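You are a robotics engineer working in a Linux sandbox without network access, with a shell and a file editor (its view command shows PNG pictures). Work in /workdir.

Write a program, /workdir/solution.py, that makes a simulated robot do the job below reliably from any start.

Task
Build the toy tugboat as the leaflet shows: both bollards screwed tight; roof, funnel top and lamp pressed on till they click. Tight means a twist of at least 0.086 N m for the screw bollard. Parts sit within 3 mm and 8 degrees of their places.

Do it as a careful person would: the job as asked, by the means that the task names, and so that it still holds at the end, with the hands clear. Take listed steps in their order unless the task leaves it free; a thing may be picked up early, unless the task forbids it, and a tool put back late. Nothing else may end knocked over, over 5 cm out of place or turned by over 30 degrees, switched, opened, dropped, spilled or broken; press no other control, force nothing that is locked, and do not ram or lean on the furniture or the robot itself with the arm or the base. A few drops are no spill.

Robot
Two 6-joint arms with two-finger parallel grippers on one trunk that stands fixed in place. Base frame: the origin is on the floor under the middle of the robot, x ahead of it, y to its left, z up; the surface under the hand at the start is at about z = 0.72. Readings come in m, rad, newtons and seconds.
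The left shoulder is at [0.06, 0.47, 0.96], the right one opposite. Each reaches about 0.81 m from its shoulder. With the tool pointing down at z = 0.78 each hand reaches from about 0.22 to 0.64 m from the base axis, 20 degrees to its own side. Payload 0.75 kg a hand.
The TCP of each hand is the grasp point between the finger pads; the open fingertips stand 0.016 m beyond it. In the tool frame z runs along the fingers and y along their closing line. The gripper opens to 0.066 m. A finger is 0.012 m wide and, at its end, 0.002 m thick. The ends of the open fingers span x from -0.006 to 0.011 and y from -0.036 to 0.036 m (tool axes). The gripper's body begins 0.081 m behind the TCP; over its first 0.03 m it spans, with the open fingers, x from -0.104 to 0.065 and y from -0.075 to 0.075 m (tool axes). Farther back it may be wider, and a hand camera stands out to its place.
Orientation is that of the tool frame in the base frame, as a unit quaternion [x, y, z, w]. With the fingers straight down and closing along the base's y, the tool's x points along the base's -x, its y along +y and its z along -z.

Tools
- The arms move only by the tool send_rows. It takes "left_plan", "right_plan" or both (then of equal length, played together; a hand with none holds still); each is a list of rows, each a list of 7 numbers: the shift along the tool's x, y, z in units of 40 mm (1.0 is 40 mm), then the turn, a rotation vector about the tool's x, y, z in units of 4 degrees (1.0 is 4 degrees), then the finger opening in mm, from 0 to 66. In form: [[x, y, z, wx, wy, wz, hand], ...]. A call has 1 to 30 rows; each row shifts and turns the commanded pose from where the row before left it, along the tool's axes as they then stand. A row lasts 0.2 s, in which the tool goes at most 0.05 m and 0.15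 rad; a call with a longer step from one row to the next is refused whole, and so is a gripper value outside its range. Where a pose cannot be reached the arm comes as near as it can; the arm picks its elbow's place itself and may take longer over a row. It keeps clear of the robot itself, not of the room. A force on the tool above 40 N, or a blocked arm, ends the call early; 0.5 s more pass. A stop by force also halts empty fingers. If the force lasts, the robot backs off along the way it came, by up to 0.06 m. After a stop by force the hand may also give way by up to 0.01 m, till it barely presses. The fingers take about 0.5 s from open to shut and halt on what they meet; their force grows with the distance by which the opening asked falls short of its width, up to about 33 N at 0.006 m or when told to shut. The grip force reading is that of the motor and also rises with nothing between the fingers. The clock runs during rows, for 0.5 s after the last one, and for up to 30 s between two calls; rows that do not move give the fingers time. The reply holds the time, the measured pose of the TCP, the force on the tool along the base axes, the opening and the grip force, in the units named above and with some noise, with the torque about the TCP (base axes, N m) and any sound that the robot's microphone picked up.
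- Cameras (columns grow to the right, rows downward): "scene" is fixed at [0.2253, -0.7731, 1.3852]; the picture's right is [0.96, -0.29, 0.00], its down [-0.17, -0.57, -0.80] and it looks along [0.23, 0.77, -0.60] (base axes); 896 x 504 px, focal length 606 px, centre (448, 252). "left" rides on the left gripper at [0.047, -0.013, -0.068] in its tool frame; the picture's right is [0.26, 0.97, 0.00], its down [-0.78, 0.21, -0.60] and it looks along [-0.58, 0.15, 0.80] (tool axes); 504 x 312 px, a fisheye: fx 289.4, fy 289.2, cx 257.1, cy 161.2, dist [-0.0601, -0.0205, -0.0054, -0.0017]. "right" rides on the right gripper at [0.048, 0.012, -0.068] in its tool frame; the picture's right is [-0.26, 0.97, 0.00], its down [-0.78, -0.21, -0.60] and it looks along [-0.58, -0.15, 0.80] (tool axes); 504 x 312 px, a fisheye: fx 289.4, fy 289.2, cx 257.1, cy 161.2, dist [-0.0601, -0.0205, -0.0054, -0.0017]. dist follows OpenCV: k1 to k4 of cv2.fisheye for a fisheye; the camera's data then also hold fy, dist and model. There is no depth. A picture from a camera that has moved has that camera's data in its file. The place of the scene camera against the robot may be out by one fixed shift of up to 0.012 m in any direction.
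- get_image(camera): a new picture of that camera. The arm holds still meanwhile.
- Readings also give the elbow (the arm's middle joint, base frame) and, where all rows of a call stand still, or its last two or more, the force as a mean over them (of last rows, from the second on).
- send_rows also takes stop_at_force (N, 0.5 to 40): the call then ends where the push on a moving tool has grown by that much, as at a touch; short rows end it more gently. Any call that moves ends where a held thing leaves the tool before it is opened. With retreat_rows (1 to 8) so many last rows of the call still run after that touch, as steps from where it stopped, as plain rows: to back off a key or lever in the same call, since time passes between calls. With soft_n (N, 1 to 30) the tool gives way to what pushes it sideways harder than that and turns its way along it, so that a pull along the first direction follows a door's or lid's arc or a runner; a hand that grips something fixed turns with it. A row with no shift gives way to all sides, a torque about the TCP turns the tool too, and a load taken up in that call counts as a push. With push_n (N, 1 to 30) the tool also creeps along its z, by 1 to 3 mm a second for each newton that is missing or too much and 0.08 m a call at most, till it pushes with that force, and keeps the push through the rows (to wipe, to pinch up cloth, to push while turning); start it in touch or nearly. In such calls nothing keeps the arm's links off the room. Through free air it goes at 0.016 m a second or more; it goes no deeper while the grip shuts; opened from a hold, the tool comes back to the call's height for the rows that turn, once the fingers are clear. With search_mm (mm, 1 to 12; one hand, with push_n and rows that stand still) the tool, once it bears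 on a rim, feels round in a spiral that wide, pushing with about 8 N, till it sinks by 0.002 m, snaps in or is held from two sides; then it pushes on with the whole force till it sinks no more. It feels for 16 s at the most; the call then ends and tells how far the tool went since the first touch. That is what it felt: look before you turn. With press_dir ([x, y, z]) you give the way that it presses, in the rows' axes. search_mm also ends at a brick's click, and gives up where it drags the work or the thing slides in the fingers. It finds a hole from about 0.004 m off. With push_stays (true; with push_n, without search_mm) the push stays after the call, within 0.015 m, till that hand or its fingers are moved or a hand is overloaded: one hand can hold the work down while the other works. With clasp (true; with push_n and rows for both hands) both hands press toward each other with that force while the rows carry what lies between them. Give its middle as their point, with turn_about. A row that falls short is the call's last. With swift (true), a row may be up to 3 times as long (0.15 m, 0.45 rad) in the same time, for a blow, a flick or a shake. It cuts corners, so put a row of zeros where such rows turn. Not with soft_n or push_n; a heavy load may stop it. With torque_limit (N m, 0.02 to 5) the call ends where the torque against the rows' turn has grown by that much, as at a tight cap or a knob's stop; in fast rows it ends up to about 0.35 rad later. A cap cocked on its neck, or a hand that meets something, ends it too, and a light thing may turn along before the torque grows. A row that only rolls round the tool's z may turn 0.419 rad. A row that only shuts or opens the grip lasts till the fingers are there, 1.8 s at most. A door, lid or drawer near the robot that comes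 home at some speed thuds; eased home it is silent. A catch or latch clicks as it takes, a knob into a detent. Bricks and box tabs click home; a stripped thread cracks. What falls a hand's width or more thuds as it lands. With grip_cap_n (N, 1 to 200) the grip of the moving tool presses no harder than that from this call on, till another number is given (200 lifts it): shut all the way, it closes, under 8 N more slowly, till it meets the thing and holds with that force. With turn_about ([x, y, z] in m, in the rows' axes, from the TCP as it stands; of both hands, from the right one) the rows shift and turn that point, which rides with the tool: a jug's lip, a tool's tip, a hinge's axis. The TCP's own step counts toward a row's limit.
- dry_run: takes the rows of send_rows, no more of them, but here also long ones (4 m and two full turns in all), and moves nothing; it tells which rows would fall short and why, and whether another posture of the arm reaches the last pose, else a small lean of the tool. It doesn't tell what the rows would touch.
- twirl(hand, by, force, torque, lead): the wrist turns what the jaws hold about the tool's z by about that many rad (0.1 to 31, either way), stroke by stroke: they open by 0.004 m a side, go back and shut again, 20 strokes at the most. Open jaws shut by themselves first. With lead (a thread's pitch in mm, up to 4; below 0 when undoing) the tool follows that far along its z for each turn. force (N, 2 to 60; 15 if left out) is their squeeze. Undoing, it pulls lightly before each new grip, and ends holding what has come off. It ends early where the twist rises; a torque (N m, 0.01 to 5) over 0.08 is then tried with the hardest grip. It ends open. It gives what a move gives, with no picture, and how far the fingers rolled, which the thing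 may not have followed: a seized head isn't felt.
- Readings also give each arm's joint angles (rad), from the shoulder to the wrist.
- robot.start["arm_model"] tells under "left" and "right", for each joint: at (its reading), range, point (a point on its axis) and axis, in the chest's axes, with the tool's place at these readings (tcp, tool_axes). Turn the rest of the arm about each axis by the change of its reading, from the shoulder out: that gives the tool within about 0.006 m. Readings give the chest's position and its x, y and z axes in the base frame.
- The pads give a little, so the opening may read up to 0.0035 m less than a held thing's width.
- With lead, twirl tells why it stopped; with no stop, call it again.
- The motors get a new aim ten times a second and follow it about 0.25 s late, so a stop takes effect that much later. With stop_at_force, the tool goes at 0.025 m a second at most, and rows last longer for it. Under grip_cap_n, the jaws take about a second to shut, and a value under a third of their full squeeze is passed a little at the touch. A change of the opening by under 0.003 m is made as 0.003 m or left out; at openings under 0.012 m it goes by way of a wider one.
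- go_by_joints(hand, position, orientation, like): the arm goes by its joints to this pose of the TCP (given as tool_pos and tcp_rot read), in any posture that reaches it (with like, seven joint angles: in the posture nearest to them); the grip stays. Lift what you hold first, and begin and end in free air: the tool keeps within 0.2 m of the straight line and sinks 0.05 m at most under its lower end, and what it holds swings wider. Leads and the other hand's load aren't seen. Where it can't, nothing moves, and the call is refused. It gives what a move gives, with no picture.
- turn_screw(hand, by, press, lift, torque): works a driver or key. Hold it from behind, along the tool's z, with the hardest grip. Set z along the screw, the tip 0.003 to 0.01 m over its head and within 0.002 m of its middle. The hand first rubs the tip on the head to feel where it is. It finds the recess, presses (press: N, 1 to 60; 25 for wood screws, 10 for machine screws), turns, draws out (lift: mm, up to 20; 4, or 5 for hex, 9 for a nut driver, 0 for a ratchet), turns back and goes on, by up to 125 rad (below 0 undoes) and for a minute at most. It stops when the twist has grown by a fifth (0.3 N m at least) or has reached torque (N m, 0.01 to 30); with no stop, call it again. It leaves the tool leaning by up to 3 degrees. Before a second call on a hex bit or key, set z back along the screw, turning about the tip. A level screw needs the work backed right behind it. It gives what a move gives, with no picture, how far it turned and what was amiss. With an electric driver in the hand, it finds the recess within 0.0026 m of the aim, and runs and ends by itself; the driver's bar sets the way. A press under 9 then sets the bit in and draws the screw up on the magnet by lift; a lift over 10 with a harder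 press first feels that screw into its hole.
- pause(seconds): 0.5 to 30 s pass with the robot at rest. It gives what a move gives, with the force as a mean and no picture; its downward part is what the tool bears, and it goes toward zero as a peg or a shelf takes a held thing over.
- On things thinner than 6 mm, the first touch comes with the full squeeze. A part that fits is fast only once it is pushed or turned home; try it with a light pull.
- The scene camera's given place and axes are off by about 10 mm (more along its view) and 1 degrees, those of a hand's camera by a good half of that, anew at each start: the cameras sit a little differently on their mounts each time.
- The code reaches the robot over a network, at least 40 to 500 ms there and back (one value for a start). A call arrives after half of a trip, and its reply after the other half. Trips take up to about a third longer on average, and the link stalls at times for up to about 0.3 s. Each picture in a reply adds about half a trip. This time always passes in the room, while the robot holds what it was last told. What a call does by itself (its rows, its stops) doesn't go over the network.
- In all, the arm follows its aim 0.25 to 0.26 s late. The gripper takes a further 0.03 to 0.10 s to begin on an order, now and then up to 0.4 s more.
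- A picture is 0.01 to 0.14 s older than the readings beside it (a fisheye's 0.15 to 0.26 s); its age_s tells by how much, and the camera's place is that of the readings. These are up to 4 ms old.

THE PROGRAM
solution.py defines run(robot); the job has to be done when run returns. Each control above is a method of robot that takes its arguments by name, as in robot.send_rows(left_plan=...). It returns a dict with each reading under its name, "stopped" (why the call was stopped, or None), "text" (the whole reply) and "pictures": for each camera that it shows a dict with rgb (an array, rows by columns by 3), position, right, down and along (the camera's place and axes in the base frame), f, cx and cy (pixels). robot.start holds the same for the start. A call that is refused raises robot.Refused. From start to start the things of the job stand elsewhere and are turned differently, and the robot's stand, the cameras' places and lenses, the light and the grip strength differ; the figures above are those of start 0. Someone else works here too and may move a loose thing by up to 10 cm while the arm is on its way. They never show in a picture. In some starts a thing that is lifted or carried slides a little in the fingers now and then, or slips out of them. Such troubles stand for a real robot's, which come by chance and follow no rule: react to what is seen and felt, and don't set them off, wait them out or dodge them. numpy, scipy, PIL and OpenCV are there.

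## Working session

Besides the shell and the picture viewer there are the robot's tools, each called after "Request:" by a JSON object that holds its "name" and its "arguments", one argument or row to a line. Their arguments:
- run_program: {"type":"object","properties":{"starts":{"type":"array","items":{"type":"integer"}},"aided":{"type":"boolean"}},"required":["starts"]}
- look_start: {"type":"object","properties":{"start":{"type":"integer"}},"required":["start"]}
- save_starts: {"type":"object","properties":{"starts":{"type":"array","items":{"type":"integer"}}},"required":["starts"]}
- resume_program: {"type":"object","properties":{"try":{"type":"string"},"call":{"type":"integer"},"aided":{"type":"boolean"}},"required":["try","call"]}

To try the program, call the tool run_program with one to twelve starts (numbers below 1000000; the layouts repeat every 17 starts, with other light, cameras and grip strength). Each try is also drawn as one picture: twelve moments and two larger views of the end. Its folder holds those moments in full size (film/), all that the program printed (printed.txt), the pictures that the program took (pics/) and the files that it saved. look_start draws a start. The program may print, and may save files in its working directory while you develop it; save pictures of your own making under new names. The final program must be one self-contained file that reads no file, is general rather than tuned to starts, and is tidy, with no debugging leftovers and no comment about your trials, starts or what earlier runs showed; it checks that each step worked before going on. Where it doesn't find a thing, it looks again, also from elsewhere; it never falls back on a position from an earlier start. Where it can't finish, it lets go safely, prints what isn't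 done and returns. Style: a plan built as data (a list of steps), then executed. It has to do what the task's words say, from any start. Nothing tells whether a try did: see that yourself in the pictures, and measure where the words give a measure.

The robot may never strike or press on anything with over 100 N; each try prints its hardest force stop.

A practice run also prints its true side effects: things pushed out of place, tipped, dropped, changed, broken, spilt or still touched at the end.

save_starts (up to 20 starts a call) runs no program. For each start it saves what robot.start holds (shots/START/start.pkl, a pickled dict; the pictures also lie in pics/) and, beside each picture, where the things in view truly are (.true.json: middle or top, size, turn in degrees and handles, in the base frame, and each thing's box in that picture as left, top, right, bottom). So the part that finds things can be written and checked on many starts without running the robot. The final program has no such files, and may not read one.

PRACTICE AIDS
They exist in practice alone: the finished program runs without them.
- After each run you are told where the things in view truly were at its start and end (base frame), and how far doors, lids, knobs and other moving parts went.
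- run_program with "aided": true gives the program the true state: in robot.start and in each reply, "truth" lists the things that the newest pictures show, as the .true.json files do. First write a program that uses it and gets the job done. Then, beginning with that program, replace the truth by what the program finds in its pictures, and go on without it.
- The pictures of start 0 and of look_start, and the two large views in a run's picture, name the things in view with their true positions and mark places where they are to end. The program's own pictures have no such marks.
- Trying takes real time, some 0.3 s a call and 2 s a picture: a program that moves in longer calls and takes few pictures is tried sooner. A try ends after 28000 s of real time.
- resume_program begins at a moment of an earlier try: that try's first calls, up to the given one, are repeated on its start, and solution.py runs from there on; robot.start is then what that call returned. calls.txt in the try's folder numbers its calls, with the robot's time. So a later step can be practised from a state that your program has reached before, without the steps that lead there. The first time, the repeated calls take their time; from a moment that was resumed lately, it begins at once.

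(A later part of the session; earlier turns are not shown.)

Request:
{"name": "run_program", "arguments": {
  "starts": [322,104,35,36,24,305,308,327,344,50],
  "aided": true
}}

```text
start 322: the program ran to its end; ended at 700 s after 409 calls; force stops 0; side effects: none; picture: runs/043_start322/film.png
truly, at the start (base frame, m): ballast weight middle [0.61, 0.374, 0.738], turned -38.0 degrees; ballast weight middle [0.455, 0.238, 0.738], turned -154.0 degrees; toy tug deck middle [0.355, 0.035, 0.737], turned -89.0 degrees; toy tug cabin middle [0.575, -0.23, 0.771], turned -88.0 degrees; wheelhouse middle [0.485, -0.17, 0.746], turned -88.0 degrees; red funnel ring middle [0.609, -0.025, 0.735], turned 11.0 degrees; white funnel ring middle [0.394, -0.168, 0.735], turned 168.0 degrees; red funnel ring middle [0.405, -0.217, 0.735], turned -95.0 degrees; toy mast middle [0.325, -0.192, 0.761], turned -83.0 degrees; pennant middle [0.328, -0.238, 0.737], turned 0.0 degrees; life ring middle [0.33, 0.345, 0.733], turned -91.0 degrees; toy barrel middle [0.449, 0.319, 0.742], turned -101.0 degrees; life ring middle [0.33, 0.277, 0.733], turned -83.0 degrees; toy barrel middle [0.408, 0.306, 0.742], turned -166.0 degrees; paddle wheel middle [0.582, 0.265, 0.751], turned 27.0 degrees; screw bollard middle [0.52, 0.378, 0.738], turned -60.0 degrees
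truly, at the end (base frame, m): ballast weight middle [0.61, 0.374, 0.738], turned -38.0 degrees; ballast weight middle [0.455, 0.238, 0.738], turned -154.0 degrees; toy tug deck middle [0.508, 0.024, 0.781], turned -90.0 degrees; toy tug cabin middle [0.508, 0.024, 0.821], turned -90.0 degrees; wheelhouse middle [0.508, -0.003, 0.832], turned -90.0 degrees; red funnel ring middle [0.609, -0.025, 0.735], turned 11.0 degrees; white funnel ring middle [0.394, -0.168, 0.735], turned 167.0 degrees; red funnel ring middle [0.405, -0.217, 0.735], turned -95.0 degrees; toy mast middle [0.508, -0.003, 0.89], turned -152.0 degrees; pennant middle [0.508, 0.009, 0.892], turned -90.0 degrees; life ring middle [0.33, 0.345, 0.733], turned -91.0 degrees; toy barrel middle [0.449, 0.319, 0.742], turned -101.0 degrees; life ring middle [0.33, 0.277, 0.733], turned -83.0 degrees; toy barrel middle [0.408, 0.306, 0.742], turned -166.0 degrees; paddle wheel middle [0.582, 0.265, 0.751], turned 27.0 degrees; screw bollard middle [0.52, 0.378, 0.738], turned -60.0 degrees
undone [] astray []

start 104: the program ran to its end; ended at 668 s after 404 calls; force stops 0; side effects: none; picture: runs/043_start104/film.png
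truly, at the start (base frame, m): ballast weight middle [0.56, 0.228, 0.738], turned -50.0 degrees; ballast weight middle [0.505, 0.298, 0.738], turned 143.0 degrees; toy tug deck middle [0.305, 0.085, 0.737], turned -89.0 degrees; toy tug cabin middle [0.534, -0.188, 0.771], turned -126.0 degrees; wheelhouse middle [0.564, -0.022, 0.746], turned -97.0 degrees; red funnel ring middle [0.464, -0.098, 0.735], turned 79.0 degrees; white funnel ring middle [0.377, -0.206, 0.735], turned -84.0 degrees; red funnel ring middle [0.297, -0.239, 0.735], turned -114.0 degrees; toy mast middle [0.275, -0.142, 0.761], turned -83.0 degrees; pennant middle [0.232, -0.257, 0.737], turned 94.0 degrees; life ring middle [0.512, 0.426, 0.733], turned 161.0 degrees; toy barrel middle [0.427, 0.288, 0.742], turned -32.0 degrees; life ring middle [0.261, 0.328, 0.733], turned -161.0 degrees; toy barrel middle [0.443, 0.333, 0.742], turned 110.0 degrees; paddle wheel middle [0.342, 0.297, 0.751], turned 179.0 degrees; screw bollard middle [0.335, 0.426, 0.738], turned 132.0 degrees
truly, at the end (base frame, m): ballast weight middle [0.56, 0.228, 0.738], turned -50.0 degrees; ballast weight middle [0.505, 0.298, 0.738], turned 143.0 degrees; toy tug deck middle [0.46, 0.071, 0.781], turned -90.0 degrees; toy tug cabin middle [0.46, 0.071, 0.821], turned -90.0 degrees; wheelhouse middle [0.46, 0.045, 0.832], turned -90.0 degrees; red funnel ring middle [0.464, -0.098, 0.735], turned 79.0 degrees; white funnel ring middle [0.377, -0.206, 0.735], turned -84.0 degrees; red funnel ring middle [0.297, -0.239, 0.735], turned -114.0 degrees; toy mast middle [0.46, 0.044, 0.89], turned -23.0 degrees; pennant middle [0.46, 0.056, 0.892], turned -91.0 degrees; life ring middle [0.512, 0.426, 0.733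], turned 161.0 degrees; toy barrel middle [0.427, 0.288, 0.742], turned -32.0 degrees; life ring middle [0.261, 0.328, 0.733], turned -161.0 degrees; toy barrel middle [0.443, 0.333, 0.742], turned 110.0 degrees; paddle wheel middle [0.342, 0.297, 0.751], turned 179.0 degrees; screw bollard middle [0.335, 0.426, 0.738], turned 132.0 degrees
undone [] astray []

start 35: the program ran to its end; ended at 931 s after 516 calls; force stops 0; side effects: none; picture: runs/043_start35/film.png
truly, at the start (base frame, m): ballast weight middle [0.569, 0.376, 0.738], turned 92.0 degrees; ballast weight middle [0.345, 0.267, 0.738], turned 82.0 degrees; toy tug deck middle [0.355, 0.035, 0.737], turned -89.0 degrees; toy tug cabin middle [0.582, -0.277, 0.771], turned 68.0 degrees; wheelhouse middle [0.485, -0.17, 0.746], turned -88.0 degrees; red funnel ring middle [0.389, -0.212, 0.735], turned -137.0 degrees; white funnel ring middle [0.287, -0.132, 0.735], turned -12.0 degrees; red funnel ring middle [0.374, -0.286, 0.735], turned 46.0 degrees; toy mast middle [0.325, -0.192, 0.761], turned -83.0 degrees; pennant middle [0.594, -0.143, 0.737], turned -27.0 degrees; life ring middle [0.356, 0.377, 0.733], turned -117.0 degrees; toy barrel middle [0.523, 0.228, 0.742], turned -24.0 degrees; life ring middle [0.411, 0.339, 0.733], turned -21.0 degrees; toy barrel middle [0.3, 0.311, 0.742], turned -54.0 degrees; paddle wheel middle [0.487, 0.299, 0.751], turned -34.0 degrees; screw bollard middle [0.285, 0.38, 0.738], turned -15.0 degrees
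truly, at the end (base frame, m): ballast weight middle [0.569, 0.376, 0.738], turned 92.0 degrees; ballast weight middle [0.345, 0.267, 0.738], turned 82.0 degrees; toy tug deck middle [0.509, 0.021, 0.781], turned -90.0 degrees; toy tug cabin middle [0.509, 0.021, 0.821], turned -90.0 degrees; wheelhouse middle [0.51, -0.005, 0.832], turned -90.0 degrees; red funnel ring middle [0.389, -0.212, 0.735], turned -137.0 degrees; white funnel ring middle [0.287, -0.132, 0.735], turned -12.0 degrees; red funnel ring middle [0.374, -0.286, 0.735], turned 45.0 degrees; toy mast middle [0.51, -0.006, 0.89], turned -157.0 degrees; pennant middle [0.51, 0.006, 0.892], turned -90.0 degrees; life ring middle [0.356, 0.377, 0.733], turned -117.0 degrees; toy barrel middle [0.523, 0.228, 0.742], turned -24.0 degrees; life ring middle [0.411, 0.339, 0.733], turned -21.0 degrees; toy barrel middle [0.3, 0.311, 0.742], turned -54.0 degrees; paddle wheel middle [0.487, 0.299, 0.751], turned -34.0 degrees; screw bollard middle [0.285, 0.38, 0.738], turned -15.0 degrees
undone [] astray []

start 36: the program ran to its end; ended at 718 s after 429 calls; force stops 0; side effects: none; picture: runs/043_start36/film.png
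truly, at the start (base frame, m): ballast weight middle [0.56, 0.228, 0.738], turned -50.0 degrees; ballast weight middle [0.505, 0.298, 0.738], turned 143.0 degrees; toy tug deck middle [0.305, 0.085, 0.737], turned -89.0 degrees; toy tug cabin middle [0.534, -0.188, 0.771], turned -126.0 degrees; wheelhouse middle [0.564, -0.022, 0.746], turned -97.0 degrees; red funnel ring middle [0.464, -0.098, 0.735], turned 79.0 degrees; white funnel ring middle [0.377, -0.206, 0.735], turned -84.0 degrees; red funnel ring middle [0.297, -0.239, 0.735], turned -114.0 degrees; toy mast middle [0.275, -0.142, 0.761], turned -83.0 degrees; pennant middle [0.232, -0.257, 0.737], turned 94.0 degrees; life ring middle [0.512, 0.426, 0.733], turned 161.0 degrees; toy barrel middle [0.427, 0.288, 0.742], turned -32.0 degrees; life ring middle [0.261, 0.328, 0.733], turned -161.0 degrees; toy barrel middle [0.443, 0.333, 0.742], turned 110.0 degrees; paddle wheel middle [0.342, 0.297, 0.751], turned 179.0 degrees; screw bollard middle [0.335, 0.426, 0.738], turned 132.0 degrees
truly, at the end (base frame, m): ballast weight middle [0.56, 0.228, 0.738], turned -50.0 degrees; ballast weight middle [0.505, 0.298, 0.738], turned 143.0 degrees; toy tug deck middle [0.458, 0.071, 0.781], turned -90.0 degrees; toy tug cabin middle [0.457, 0.071, 0.821], turned -90.0 degrees; wheelhouse middle [0.458, 0.044, 0.832], turned -90.0 degrees; red funnel ring middle [0.464, -0.098, 0.735], turned 79.0 degrees; white funnel ring middle [0.377, -0.206, 0.735], turned -84.0 degrees; red funnel ring middle [0.297, -0.239, 0.735], turned -114.0 degrees; toy mast middle [0.458, 0.044, 0.89], turned -11.0 degrees; pennant middle [0.458, 0.056, 0.892], turned -89.0 degrees; life ring middle [0.512, 0.426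, 0.733], turned 161.0 degrees; toy barrel middle [0.427, 0.288, 0.742], turned -32.0 degrees; life ring middle [0.261, 0.328, 0.733], turned -161.0 degrees; toy barrel middle [0.443, 0.333, 0.742], turned 110.0 degrees; paddle wheel middle [0.342, 0.297, 0.751], turned 179.0 degrees; screw bollard middle [0.335, 0.426, 0.738], turned 132.0 degrees
pennant: the pennant cannot be placed as it is held
undone [] astray []

start 24: the program ran to its end; ended at 744 s after 396 calls; force stops 0; side effects: none; picture: runs/043_start24/film.png
truly, at the start (base frame, m): ballast weight middle [0.466, 0.221, 0.738], turned 65.0 degrees; ballast weight middle [0.435, 0.125, 0.738], turned -84.0 degrees; toy tug deck middle [0.275, -0.079, 0.737], turned 101.0 degrees; toy tug cabin middle [0.525, -0.38, 0.771], turned -88.0 degrees; wheelhouse middle [0.457, -0.326, 0.746], turned -90.0 degrees; red funnel ring middle [0.352, -0.284, 0.735], turned -163.0 degrees; white funnel ring middle [0.373, -0.446, 0.735], turned -73.0 degrees; red funnel ring middle [0.322, -0.347, 0.735], turned -39.0 degrees; toy mast middle [0.275, -0.342, 0.761], turned -83.0 degrees; pennant middle [0.239, -0.386, 0.737], turned 65.0 degrees; life ring middle [0.28, 0.195, 0.733], turned -91.0 degrees; toy barrel middle [0.517, 0.078, 0.742], turned -145.0 degrees; life ring middle [0.401, 0.189, 0.733], turned -163.0 degrees; toy barrel middle [0.334, 0.096, 0.742], turned 125.0 degrees; paddle wheel middle [0.54, 0.158, 0.751], turned 172.0 degrees; screw bollard middle [0.341, 0.21, 0.738], turned -74.0 degrees
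truly, at the end (base frame, m): ballast weight middle [0.435, 0.125, 0.738], turned -84.0 degrees; toy tug deck middle [0.459, -0.127, 0.781], turned -90.0 degrees; toy tug cabin middle [0.459, -0.128, 0.821], turned -90.0 degrees; wheelhouse middle [0.46, -0.155, 0.832], turned -90.0 degrees; red funnel ring middle [0.352, -0.284, 0.735], turned -163.0 degrees; white funnel ring middle [0.373, -0.446, 0.735], turned -73.0 degrees; red funnel ring middle [0.322, -0.347, 0.735], turned -39.0 degrees; toy mast middle [0.46, -0.155, 0.89], turned -55.0 degrees; pennant middle [0.461, -0.143, 0.892], turned -90.0 degrees; life ring middle [0.28, 0.195, 0.733], turned -91.0 degrees; toy barrel middle [0.517, 0.078, 0.742], turned -145.0 degrees; life ring middle [0.401, 0.189, 0.733], turned -163.0 degrees; toy barrel middle [0.334, 0.096, 0.742], turned 125.0 degrees; paddle wheel middle [0.54, 0.158, 0.751], turned 172.0 degrees; screw bollard middle [0.341, 0.21, 0.738], turned -74.0 degrees; screw bollard middle [0.388, 0.092, 0.738], turned -20.0 degrees
undone [] astray []

start 305: the program ran to its end; ended at 769 s after 403 calls; force stops 0; side effects: none; picture: runs/043_start305/film.png
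truly, at the start (base frame, m): ballast weight middle [0.61, 0.374, 0.738], turned -38.0 degrees; ballast weight middle [0.455, 0.238, 0.738], turned -154.0 degrees; toy tug deck middle [0.355, 0.035, 0.737], turned -89.0 degrees; toy tug cabin middle [0.575, -0.23, 0.771], turned -88.0 degrees; wheelhouse middle [0.485, -0.17, 0.746], turned -88.0 degrees; red funnel ring middle [0.609, -0.025, 0.735], turned 11.0 degrees; white funnel ring middle [0.394, -0.168, 0.735], turned 168.0 degrees; red funnel ring middle [0.405, -0.217, 0.735], turned -95.0 degrees; toy mast middle [0.325, -0.192, 0.761], turned -83.0 degrees; pennant middle [0.328, -0.238, 0.737], turned 0.0 degrees; life ring middle [0.33, 0.345, 0.733], turned -91.0 degrees; toy barrel middle [0.449, 0.319, 0.742], turned -101.0 degrees; life ring middle [0.33, 0.277, 0.733], turned -83.0 degrees; toy barrel middle [0.408, 0.306, 0.742], turned -166.0 degrees; paddle wheel middle [0.582, 0.265, 0.751], turned 27.0 degrees; screw bollard middle [0.52, 0.378, 0.738], turned -60.0 degrees
truly, at the end (base frame, m): ballast weight middle [0.455, 0.238, 0.738], turned -154.0 degrees; toy tug deck middle [0.511, 0.024, 0.781], turned -90.0 degrees; toy tug cabin middle [0.511, 0.024, 0.821], turned -90.0 degrees; wheelhouse middle [0.512, -0.002, 0.832], turned -90.0 degrees; red funnel ring middle [0.609, -0.025, 0.735], turned 11.0 degrees; white funnel ring middle [0.394, -0.168, 0.735], turned 167.0 degrees; red funnel ring middle [0.405, -0.217, 0.735], turned -95.0 degrees; toy mast middle [0.512, -0.003, 0.89], turned -155.0 degrees; pennant middle [0.512, 0.009, 0.892], turned -92.0 degrees; life ring middle [0.33, 0.345, 0.733], turned -91.0 degrees; toy barrel middle [0.449, 0.319, 0.742],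 turned -101.0 degrees; life ring middle [0.33, 0.277, 0.733], turned -83.0 degrees; toy barrel middle [0.408, 0.306, 0.742], turned -166.0 degrees; paddle wheel middle [0.582, 0.265, 0.751], turned 27.0 degrees; screw bollard middle [0.52, 0.378, 0.738], turned -60.0 degrees; screw bollard middle [0.378, 0.242, 0.738], turned 154.0 degrees
undone [] astray []

start 308: the program ran to its end; ended at 735 s after 418 calls; force stops 0; side effects: none; picture: runs/043_start308/film.png
truly, at the start (base frame, m): ballast weight middle [0.56, 0.228, 0.738], turned -50.0 degrees; ballast weight middle [0.505, 0.298, 0.738], turned 143.0 degrees; toy tug deck middle [0.305, 0.085, 0.737], turned -89.0 degrees; toy tug cabin middle [0.534, -0.188, 0.771], turned -126.0 degrees; wheelhouse middle [0.564, -0.022, 0.746], turned -97.0 degrees; red funnel ring middle [0.464, -0.098, 0.735], turned 79.0 degrees; white funnel ring middle [0.377, -0.206, 0.735], turned -84.0 degrees; red funnel ring middle [0.297, -0.239, 0.735], turned -114.0 degrees; toy mast middle [0.275, -0.142, 0.761], turned -83.0 degrees; pennant middle [0.232, -0.257, 0.737], turned 94.0 degrees; life ring middle [0.512, 0.426, 0.733], turned 161.0 degrees; toy barrel middle [0.427, 0.288, 0.742], turned -32.0 degrees; life ring middle [0.261, 0.328, 0.733], turned -161.0 degrees; toy barrel middle [0.443, 0.333, 0.742], turned 110.0 degrees; paddle wheel middle [0.342, 0.297, 0.751], turned 179.0 degrees; screw bollard middle [0.335, 0.426, 0.738], turned 132.0 degrees
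truly, at the end (base frame, m): ballast weight middle [0.56, 0.228, 0.738], turned -50.0 degrees; ballast weight middle [0.505, 0.298, 0.738], turned 143.0 degrees; toy tug deck middle [0.459, 0.072, 0.781], turned -90.0 degrees; toy tug cabin middle [0.458, 0.071, 0.821], turned -90.0 degrees; wheelhouse middle [0.458, 0.044, 0.832], turned -90.0 degrees; red funnel ring middle [0.464, -0.098, 0.735], turned 79.0 degrees; white funnel ring middle [0.377, -0.206, 0.735], turned -85.0 degrees; red funnel ring middle [0.297, -0.239, 0.735], turned -114.0 degrees; toy mast middle [0.458, 0.044, 0.89], turned -21.0 degrees; pennant middle [0.459, 0.055, 0.892], turned -93.0 degrees; life ring middle [0.512, 0.426, 0.733], turned 161.0 degrees; toy barrel middle [0.427, 0.288, 0.742], turned -32.0 degrees; life ring middle [0.261, 0.328, 0.733], turned -161.0 degrees; toy barrel middle [0.443, 0.333, 0.742], turned 110.0 degrees; paddle wheel middle [0.342, 0.297, 0.751], turned 179.0 degrees; screw bollard middle [0.335, 0.426, 0.738], turned 132.0 degrees
undone [] astray []

start 327: the program ran to its end; ended at 697 s after 415 calls; force stops 0; side effects: none; picture: runs/043_start327/film.png
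truly, at the start (base frame, m): ballast weight middle [0.59, 0.372, 0.738], turned 28.0 degrees; ballast weight middle [0.353, 0.279, 0.738], turned -167.0 degrees; toy tug deck middle [0.405, 0.035, 0.737], turned -89.0 degrees; toy tug cabin middle [0.625, -0.23, 0.771], turned -88.0 degrees; wheelhouse middle [0.547, -0.192, 0.746], turned -1.0 degrees; red funnel ring middle [0.455, -0.155, 0.735], turned -86.0 degrees; white funnel ring middle [0.458, -0.265, 0.735], turned 72.0 degrees; red funnel ring middle [0.404, -0.279, 0.735], turned -176.0 degrees; toy mast middle [0.375, -0.192, 0.761], turned -83.0 degrees; pennant middle [0.348, -0.243, 0.737], turned -55.0 degrees; life ring middle [0.38, 0.345, 0.733], turned -91.0 degrees; toy barrel middle [0.378, 0.234, 0.742], turned 37.0 degrees; life ring middle [0.436, 0.28, 0.733], turned 70.0 degrees; toy barrel middle [0.556, 0.32, 0.742], turned -20.0 degrees; paddle wheel middle [0.62, 0.292, 0.751], turned -18.0 degrees; screw bollard middle [0.51, 0.363, 0.738], turned -120.0 degrees
truly, at the end (base frame, m): ballast weight middle [0.59, 0.372, 0.738], turned 28.0 degrees; ballast weight middle [0.353, 0.279, 0.738], turned -167.0 degrees; toy tug deck middle [0.561, 0.024, 0.781], turned -89.0 degrees; toy tug cabin middle [0.561, 0.024, 0.821], turned -88.0 degrees; wheelhouse middle [0.562, -0.003, 0.832], turned -88.0 degrees; red funnel ring middle [0.455, -0.155, 0.735], turned -86.0 degrees; white funnel ring middle [0.458, -0.265, 0.735], turned 72.0 degrees; red funnel ring middle [0.404, -0.279, 0.735], turned -176.0 degrees; toy mast middle [0.562, -0.002, 0.89], turned -126.0 degrees; pennant middle [0.562, 0.01, 0.892], turned -89.0 degrees; toy barrel middle [0.378, 0.234, 0.742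], turned 37.0 degrees; life ring middle [0.436, 0.28, 0.733], turned 70.0 degrees; toy barrel middle [0.556, 0.32, 0.742], turned -20.0 degrees; paddle wheel middle [0.62, 0.292, 0.751], turned -18.0 degrees; screw bollard middle [0.485, 0.283, 0.738], turned -164.0 degrees; wheelhouse roof middle [0.562, -0.003, 0.858], turned -89.0 degrees
undone [] astray []

start 344: the program ran to its end; ended at 1631 s after 894 calls; force stops 1, the hardest at 45 N; side effects: none; picture: runs/043_start344/film.png
truly, at the start (base frame, m): ballast weight middle [0.59, 0.372, 0.738], turned 28.0 degrees; ballast weight middle [0.353, 0.279, 0.738], turned -167.0 degrees; toy tug deck middle [0.405, 0.035, 0.737], turned -89.0 degrees; toy tug cabin middle [0.625, -0.23, 0.771], turned -88.0 degrees; wheelhouse middle [0.547, -0.192, 0.746], turned -1.0 degrees; red funnel ring middle [0.455, -0.155, 0.735], turned -86.0 degrees; white funnel ring middle [0.458, -0.265, 0.735], turned 72.0 degrees; red funnel ring middle [0.404, -0.279, 0.735], turned -176.0 degrees; toy mast middle [0.375, -0.192, 0.761], turned -83.0 degrees; pennant middle [0.348, -0.243, 0.737], turned -55.0 degrees; life ring middle [0.38, 0.345, 0.733], turned -91.0 degrees; toy barrel middle [0.378, 0.234, 0.742], turned 37.0 degrees; life ring middle [0.436, 0.28, 0.733], turned 70.0 degrees; toy barrel middle [0.556, 0.32, 0.742], turned -20.0 degrees; paddle wheel middle [0.62, 0.292, 0.751], turned -18.0 degrees; screw bollard middle [0.51, 0.363, 0.738], turned -120.0 degrees
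truly, at the end (base frame, m): ballast weight middle [0.59, 0.372, 0.738], turned 28.0 degrees; toy tug deck middle [0.56, 0.022, 0.781], turned -90.0 degrees; toy tug cabin middle [0.561, 0.022, 0.821], turned -90.0 degrees; wheelhouse middle [0.561, -0.006, 0.832], turned -90.0 degrees; red funnel ring middle [0.455, -0.155, 0.735], turned -86.0 degrees; white funnel ring middle [0.458, -0.265, 0.735], turned 72.0 degrees; red funnel ring middle [0.404, -0.279, 0.735], turned -176.0 degrees; toy mast middle [0.562, -0.006, 0.89], turned -134.0 degrees; pennant middle [0.547, 0.002, 0.866], turned -157.0 degrees; life ring middle [0.38, 0.345, 0.733], turned -91.0 degrees; life ring middle [0.436, 0.28, 0.733], turned 70.0 degrees; toy barrel middle [0.556, 0.32, 0.742], turned -20.0 degrees; paddle wheel middle [0.62, 0.292, 0.751], turned -18.0 degrees; screw bollard middle [0.51, 0.363, 0.738], turned -120.0 degrees; wheelhouse roof middle [0.561, -0.006, 0.858], turned -89.0 degrees; funnel top middle [0.373, -0.137, 0.736], turned -92.0 degrees
pennant: the pennant is not where it was
pennant: the pennant cannot be placed as it is held
pennant: the pennant cannot be placed as it is held
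pennant: the right arm was stopped: stopped in row 1 (right hand): the force on the tool passed its limit at 45 N (the readings are from after the stop); the commanded pose is now the measured one
pennant: the pennant cannot be placed as it is held
pennant: the pennant does not sit in its place
pennant: no pennant is to be seen
FAILED pennant Setback('pennant keeps going wrong')
undone [] astray []

start 50: the program ran to its end; ended at 747 s after 437 calls; force stops 0; side effects: none; picture: runs/043_start50/film.png
truly, at the start (base frame, m): ballast weight middle [0.61, 0.374, 0.738], turned -38.0 degrees; ballast weight middle [0.455, 0.238, 0.738], turned -154.0 degrees; toy tug deck middle [0.355, 0.035, 0.737], turned -89.0 degrees; toy tug cabin middle [0.575, -0.23, 0.771], turned -88.0 degrees; wheelhouse middle [0.485, -0.17, 0.746], turned -88.0 degrees; red funnel ring middle [0.609, -0.025, 0.735], turned 11.0 degrees; white funnel ring middle [0.394, -0.168, 0.735], turned 168.0 degrees; red funnel ring middle [0.405, -0.217, 0.735], turned -95.0 degrees; toy mast middle [0.325, -0.192, 0.761], turned -83.0 degrees; pennant middle [0.328, -0.238, 0.737], turned 0.0 degrees; life ring middle [0.33, 0.345, 0.733], turned -91.0 degrees; toy barrel middle [0.449, 0.319, 0.742], turned -101.0 degrees; life ring middle [0.33, 0.277, 0.733], turned -83.0 degrees; toy barrel middle [0.408, 0.306, 0.742], turned -166.0 degrees; paddle wheel middle [0.582, 0.265, 0.751], turned 27.0 degrees; screw bollard middle [0.52, 0.378, 0.738], turned -60.0 degrees
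truly, at the end (base frame, m): ballast weight middle [0.61, 0.374, 0.738], turned -38.0 degrees; toy tug deck middle [0.51, 0.021, 0.781], turned -90.0 degrees; toy tug cabin middle [0.51, 0.022, 0.821], turned -90.0 degrees; wheelhouse middle [0.511, -0.005, 0.832], turned -90.0 degrees; red funnel ring middle [0.609, -0.025, 0.735], turned 11.0 degrees; white funnel ring middle [0.394, -0.168, 0.735], turned 168.0 degrees; red funnel ring middle [0.405, -0.217, 0.735], turned -95.0 degrees; toy mast middle [0.511, -0.005, 0.89], turned -21.0 degrees; pennant middle [0.51, 0.008, 0.892], turned -86.0 degrees; toy barrel middle [0.449, 0.319, 0.742], turned -101.0 degrees; paddle wheel middle [0.582, 0.265, 0.751], turned 27.0 degrees; screw bollard middle [0.52, 0.378, 0.738], turned -60.0 degrees; wheelhouse roof middle [0.511, -0.005, 0.858], turned -89.0 degrees; funnel top middle [0.295, -0.147, 0.736], turned 78.0 degrees; masthead lamp middle [0.511, -0.005, 0.925], turned -147.0 degrees; purple towel middle [0.609, 0.59, 0.733], its own corners [[0.676, 0.419, 0.727], [0.742, 0.682, 0.723], [0.511, 0.758, 0.725], [0.475, 0.502, 0.723]], 53% lying open
undone [] astray []
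```

```bash
cd /workdir; ls; ls runs | tail -15; grep "SCAN\|TRIAL" runs/043_*/log.txt | cut -c1-200
```

```text
build.py
dev
final_035.py
m.sh
mont.py
pics
runs
shots
solution.py
src
src_bak_027
src_bak_028
src_bak_029
src_bak_031
src_bak_032
src_bak_033
src_bak_034
src_bak_035
src_bak_041
start0
v
042_start107
042_start305
042_start309
042_start322
042_start327
043_start104
043_start24
043_start305
043_start308
043_start322
043_start327
043_start344
043_start35
043_start36
043_start50
runs/043_start104/log.txt: 273   SCAN right tilt 54.90 hold [0.3 -0.1 1.2]
runs/043_start104/log.txt: 278   TRIAL 0 [-0.4 0.0 12.0] [-0.9 -1.0 7.1]
runs/043_start104/log.txt: 286   TRIAL -1.50 [-1.5 -0.2 18.5] [-2.0 0.5 7.3]
runs/043_start104/log.txt: 295   TRIAL 1.50 [2.1 0.7 15.7] [1.2 0.5 7.1]
runs/043_start104/log.txt: 304   TRIAL -3 [-2.8 0.2 16.9] [-4.0 0.3 7.4]
runs/043_start104/log.txt: 313   TRIAL 3 [3.0 -1.0 15.8] [2.8 -0.2 7.4]
runs/043_start104/log.txt: 322   TRIAL -4.50 [-3.7 0.6 9.1] [-4.5 0.8 7.1]
runs/043_start104/log.txt: 328   TRIAL -0.75 [-0.3 0.1 14.8] [-0.4 -0.5 7.2]
runs/043_start104/log.txt: 334   TRIAL 0.75 [0.9 -0.3 13.9] [1.0 0.1 7.1]
runs/043_start104/log.txt: 342   TRIAL -2.25 [-2.5 -0.0 17.2] [-3.2 1.0 7.3]
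runs/043_start104/log.txt: 346   TRIAL 2.25 [2.1 -0.0 14.6] [2.5 0.3 7.1]
runs/043_start104/log.txt: 353   TRIAL -3.75 [-4.0 0.2 12.3] [-4.8 -0.5 7.3]
runs/043_start104/log.txt: 356   SCANNED [-0.1 -0.2 -0.1]
runs/043_start24/log.txt: 270   SCAN right tilt 54.38 hold [0.2 -0.2 0.0]
runs/043_start24/log.txt: 273   TRIAL 0 [0.2 0.2 14.5] [0.5 1.4 8.3]
runs/043_start24/log.txt: 282   TRIAL -1.50 [-2.0 0.1 17.5] [-2.1 0.8 8.2]
runs/043_start24/log.txt: 291   TRIAL 1.50 [1.9 -0.9 17.6] [1.3 -0.3 8.0]
runs/043_start24/log.txt: 300   TRIAL -3 [-3.8 -0.2 18.5] [-4.7 0.8 8.3]
runs/043_start24/log.txt: 309   TRIAL 3 [2.5 -0.1 15.9] [2.6 1.1 8.1]
runs/043_start24/log.txt: 317   TRIAL -4.50 [-4.5 -0.3 16.5] [-5.3 -0.1 8.2]
runs/043_start24/log.txt: 326   TRIAL -0.75 [-0.8 0.3 16.2] [-1.4 -0.5 8.3]
runs/043_start24/log.txt: 331   TRIAL 0.75 [0.6 0.2 14.2] [-0.0 2.0 8.1]
runs/043_start24/log.txt: 336   TRIAL -2.25 [-2.7 -0.2 15.6] [-2.4 0.4 3.1]
runs/043_start24/log.txt: 345   TRIAL 2.25 [2.3 0.5 17.1] [1.4 0.4 8.1]
runs/043_start24/log.txt: 353   TRIAL -3.75 [-4.1 -0.2 15.5] [-5.6 -1.3 8.1]
runs/043_start24/log.txt: 356   SCANNED [-0.4 0.2 -0.1]
runs/043_start305/log.txt: 271   SCAN right tilt 54.76 hold [0.7 -0.0 0.7]
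runs/043_start305/log.txt: 275   TRIAL 0 [0.0 -0.1 9.1] [-0.2 -0.4 7.8]
runs/043_start305/log.txt: 282   TRIAL -1.50 [-1.6 -0.5 19.9] [-0.9 0.2 1.5]
runs/043_start305/log.txt: 291   TRIAL 1.50 [2.2 0.4 15.9] [1.5 0.1 7.8]
runs/043_start305/log.txt: 298   TRIAL -3 [-3.2 0.4 16.6] [-3.2 0.0 7.9]
runs/043_start305/log.txt: 307   TRIAL 3 [3.5 0.6 16.1] [3.3 0.3 7.7]
runs/043_start305/log.txt: 313   TRIAL -4.50 [-5.0 0.2 10.3] [-5.6 -0.6 8.0]
runs/043_start305/log.txt: 321   TRIAL -0.75 [-0.4 -0.1 14.7] [-0.6 0.2 7.8]
runs/043_start305/log.txt: 328   TRIAL 0.75 [0.3 0.0 18.8] [0.3 -0.5 7.5]
runs/043_start305/log.txt: 336   TRIAL -2.25 [-2.2 -0.2 15.2] [-3.6 0.3 7.9]
runs/043_start305/log.txt: 345   TRIAL 2.25 [2.6 -0.3 16.8] [1.8 -1.5 7.9]
runs/043_start305/log.txt: 354   TRIAL -3.75 [-4.2 0.2 17.6] [-4.8 -0.2 7.8]
runs/043_start305/log.txt: 357   SCANNED [-0.0 0.0 -0.0]
runs/043_start308/log.txt: 283   SCAN left tilt -70.02 hold [-0.3 0.2 2.0]
runs/043_start308/log.txt: 286   TRIAL 0 [-0.2 -0.3 13.9] [-0.4 -1.0 7.7]
runs/043_start308/log.txt: 297   TRIAL -1.50 [-1.7 0.0 20.0] [-0.9 -0.2 7.5]
runs/043_start308/log.txt: 303   TRIAL 1.50 [1.9 0.1 12.5] [3.0 -1.0 7.8]
runs/043_start308/log.txt: 306   TRIAL -3 [-2.9 0.4 13.2] [-2.9 1.0 12.8]
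runs/043_start308/log.txt: 316   TRIAL 3 [3.2 -0.5 16.5] [4.3 -0.3 7.9]
runs/043_start308/log.txt: 319   TRIAL -4.50 [-4.3 0.1 14.5] [-4.3 1.0 12.7]
runs/043_start308/log.txt: 324   TRIAL -0.75 [-1.0 -0.0 14.6] [0.4 -1.3 7.5]
runs/043_start308/log.txt: 330   TRIAL 0.75 [1.0 0.3 15.9] [1.3 -0.9 3.0]
runs/043_start308/log.txt: 336   TRIAL -2.25 [-2.4 0.0 16.3] [-2.3 -0.4 7.6]
runs/043_start308/log.txt: 341   TRIAL 2.25 [1.9 0.0 14.7] [2.5 -1.8 3.7]
runs/043_start308/log.txt: 348   TRIAL -3.75 [-3.9 0.2 19.1] [-3.8 0.2 7.6]
runs/043_start308/log.txt: 351   SCANNED [0.6 0.1 -0.1]
runs/043_start322/log.txt: 264   SCAN right tilt 54.87 hold [1.5 -0.0 1.7]
runs/043_start322/log.txt: 271   TRIAL 0 [-0.3 0.3 12.9] [-1.3 0.5 9.2]
runs/043_start322/log.txt: 281   TRIAL -1.50 [-2.4 -0.4 20.5] [-1.7 -1.1 8.6]
runs/043_start322/log.txt: 285   TRIAL 1.50 [1.6 -0.2 11.9] [1.4 0.3 8.0]
runs/043_start322/log.txt: 289   TRIAL -3 [-3.5 -0.1 11.2] [-3.6 0.9 8.5]
runs/043_start322/log.txt: 293   TRIAL 3 [3.4 -0.2 12.8] [4.1 0.6 7.8]
runs/043_start322/log.txt: 299   TRIAL -4.50 [-5.0 0.2 12.1] [-5.9 0.2 8.5]
runs/043_start322/log.txt: 305   TRIAL -0.75 [-0.5 -0.2 14.0] [-0.2 -0.1 8.2]
runs/043_start322/log.txt: 309   TRIAL 0.75 [0.5 -0.3 13.3] [0.3 -0.9 8.2]
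runs/043_start322/log.txt: 314   TRIAL -2.25 [-2.3 -0.4 15.0] [-3.0 -0.7 8.5]
runs/043_start322/log.txt: 318   TRIAL 2.25 [2.2 0.2 14.9] [3.1 0.5 7.9]
runs/043_start322/log.txt: 326   TRIAL -3.75 [-2.9 -0.2 10.3] [-3.3 -1.1 8.3]
runs/043_start322/log.txt: 329   SCANNED [-0.3 -0.2 0.0]
runs/043_start327/log.txt: 291   SCAN right tilt 59.35 hold [-0.7 0.0 0.0]
runs/043_start327/log.txt: 293   TRIAL 0 [0.2 0.1 10.8] [0.0 -1.7 10.1]
runs/043_start327/log.txt: 302   TRIAL -1.50 [-1.9 -1.1 16.8] [-2.3 0.2 8.2]
runs/043_start327/log.txt: 308   TRIAL 1.50 [1.7 -0.2 14.7] [1.4 1.0 8.1]
runs/043_start327/log.txt: 313   TRIAL -3 [-3.3 0.3 14.1] [-3.5 0.3 12.7]
runs/043_start327/log.txt: 322   TRIAL 3 [2.4 1.6 16.4] [2.6 1.5 8.3]
runs/043_start327/log.txt: 328   TRIAL -4.50 [-4.4 0.3 11.9] [-5.0 -0.3 8.9]
runs/043_start327/log.txt: 333   TRIAL -0.75 [-1.2 0.2 13.4] [-0.2 0.1 3.5]
runs/043_start327/log.txt: 341   TRIAL 0.75 [1.1 0.3 13.6] [0.8 -0.6 8.1]
runs/043_start327/log.txt: 349   TRIAL -2.25 [-2.8 0.3 10.6] [-3.0 0.8 8.7]
runs/043_start327/log.txt: 355   TRIAL 2.25 [2.6 -0.2 11.8] [2.1 0.7 8.1]
runs/043_start327/log.txt: 363   TRIAL -3.75 [-4.0 -0.9 10.4] [-4.2 -1.2 10.6]
runs/043_start327/log.txt: 366   SCANNED [0.1 -0.3 0.1]
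runs/043_start344/log.txt: 665   SCAN right tilt 59.89 hold [-0.2 -0.2 0.7]
runs/043_start344/log.txt: 673   TRIAL 0 [0.2 1.4 12.5] [-0.7 1.1 6.0]
runs/043_start344/log.txt: 681   TRIAL -1.50 [-2.0 -0.0 17.3] [-2.2 -0.4 8.2]
runs/043_start344/log.txt: 686   TRIAL 1.50 [1.1 0.3 13.6] [1.0 1.1 7.9]
runs/043_start344/log.txt: 694   TRIAL -3 [-3.0 -0.6 8.6] [-3.4 -0.6 8.6]
runs/043_start344/log.txt: 703   TRIAL 3 [2.9 -0.4 16.5] [2.4 -0.5 7.9]
runs/043_start344/log.txt: 711   TRIAL -4.50 [-4.9 -0.2 9.3] [-4.9 -0.5 8.9]
runs/043_start344/log.txt: 719   TRIAL -0.75 [-0.6 0.4 17.1] [0.6 2.0 1.8]
runs/043_start344/log.txt: 728   TRIAL 0.75 [0.7 0.1 20.6] [0.3 -0.2 7.7]
runs/043_start344/log.txt: 736   TRIAL -2.25 [-2.4 -0.1 19.8] [-2.6 0.6 8.3]
runs/043_start344/log.txt: 744   TRIAL 2.25 [2.4 -0.2 19.0] [1.9 0.3 7.7]
runs/043_start344/log.txt: 750   TRIAL -3.75 [-3.8 -0.4 10.1] [-4.4 0.0 8.5]
runs/043_start344/log.txt: 753   SCANNED [-0.2 -1.1 -0.1]
runs/043_start35/log.txt: 313   SCAN right tilt 24.72 hold [-1.6 -0.4 0.9]
runs/043_start35/log.txt: 320   TRIAL 0 [-0.1 -0.0 19.4] [1.5 0.0 5.9]
runs/043_start35/log.txt: 328   TRIAL -1.50 [-1.2 1.2 13.7] [-3.4 0.8 12.2]
runs/043_start35/log.txt: 338   TRIAL 1.50 [1.3 0.0 13.5] [0.5 -0.3 6.0]
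runs/043_start35/log.txt: 342   TRIAL -3 [-2.8 0.1 12.1] [-3.7 -0.4 6.6]
runs/043_start35/log.txt: 352   TRIAL 3 [2.1 -0.2 15.7] [1.0 -0.3 5.8]
runs/043_start35/log.txt: 359   TRIAL -4.50 [-4.2 -0.1 7.1] [-3.0 -0.2 6.5]
runs/043_start35/log.txt: 364   TRIAL -0.75 [-0.3 -0.1 10.1] [-0.2 -0.5 5.8]
runs/043_start35/log.txt: 369   TRIAL 0.75 [0.8 -0.3 12.1] [-1.2 -0.5 5.8]
runs/043_start35/log.txt: 378   TRIAL -2.25 [-2.4 -0.2 22.7] [-3.9 -0.5 6.2]
runs/043_start35/log.txt: 383   TRIAL 2.25 [2.3 0.0 14.8] [2.8 -0.4 5.6]
runs/043_start35/log.txt: 390   TRIAL -3.75 [-3.2 0.0 2.3] [-3.2 0.0 2.3]
runs/043_start35/log.txt: 393   SCANNED [-0.4 -0.2 -0.1]
runs/043_start36/log.txt: 298   SCAN right tilt 60.14 hold [0.9 -0.3 0.6]
runs/043_start36/log.txt: 306   TRIAL 0 [-0.2 -0.3 11.1] [-0.3 -0.4 3.1]
runs/043_start36/log.txt: 313   TRIAL -1.50 [-1.5 -0.1 21.1] [-2.5 -0.0 8.3]
runs/043_start36/log.txt: 320   TRIAL 1.50 [1.6 -0.3 12.5] [1.8 -0.5 7.6]
runs/043_start36/log.txt: 328   TRIAL -3 [-3.2 -0.1 19.0] [-4.4 -0.7 8.2]
runs/043_start36/log.txt: 337   TRIAL 3 [2.9 0.7 16.5] [3.0 1.0 7.6]
runs/043_start36/log.txt: 343   TRIAL -4.50 [-4.8 -0.4 17.5] [-5.7 -1.7 8.2]
runs/043_start36/log.txt: 349   TRIAL -0.75 [-0.8 0.4 16.9] [-0.3 0.6 7.6]
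runs/043_start36/log.txt: 358   TRIAL 0.75 [0.6 1.0 17.6] [-0.6 1.1 7.7]
runs/043_start36/log.txt: 367   TRIAL -2.25 [-2.6 0.2 16.7] [-3.1 0.2 7.8]
runs/043_start36/log.txt: 375   TRIAL 2.25 [2.5 -0.1 18.3] [2.5 -0.1 7.6]
runs/043_start36/log.txt: 384   TRIAL -3.75 [-4.4 0.4 17.4] [-5.0 0.1 8.1]
runs/043_start36/log.txt: 387   SCANNED [-0.3 0.1 -0.2]
runs/043_start50/log.txt: 281   SCAN right tilt 54.97 hold [1.5 -0.5 0.9]
runs/043_start50/log.txt: 286   TRIAL 0 [-0.4 -0.0 11.9] [-0.5 0.2 7.1]
runs/043_start50/log.txt: 293   TRIAL -1.50 [-1.5 -0.1 15.1] [-2.2 -0.6 4.1]
runs/043_start50/log.txt: 301   TRIAL 1.50 [1.9 0.2 15.9] [1.4 -0.6 8.0]
runs/043_start50/log.txt: 306   TRIAL -3 [-3.2 -0.4 16.8] [-3.8 0.3 8.3]
runs/043_start50/log.txt: 310   TRIAL 3 [3.1 -0.3 13.6] [4.7 0.3 7.8]
runs/043_start50/log.txt: 318   TRIAL -4.50 [-4.8 -0.2 10.5] [-4.8 -0.8 8.2]
runs/043_start50/log.txt: 324   TRIAL -0.75 [-0.4 0.0 14.3] [-0.8 -0.6 8.1]
runs/043_start50/log.txt: 334   TRIAL 0.75 [1.1 -0.7 18.3] [1.6 -1.4 7.8]
runs/043_start50/log.txt: 343   TRIAL -2.25 [-2.1 0.2 19.0] [-3.6 0.2 8.0]
runs/043_start50/log.txt: 347   TRIAL 2.25 [2.4 0.4 13.5] [3.1 0.3 7.7]
runs/043_start50/log.txt: 354   TRIAL -3.75 [-3.9 0.1 12.4] [-4.1 1.2 7.9]
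runs/043_start50/log.txt: 357   SCANNED [-0.4 0.5 -0.0]
```

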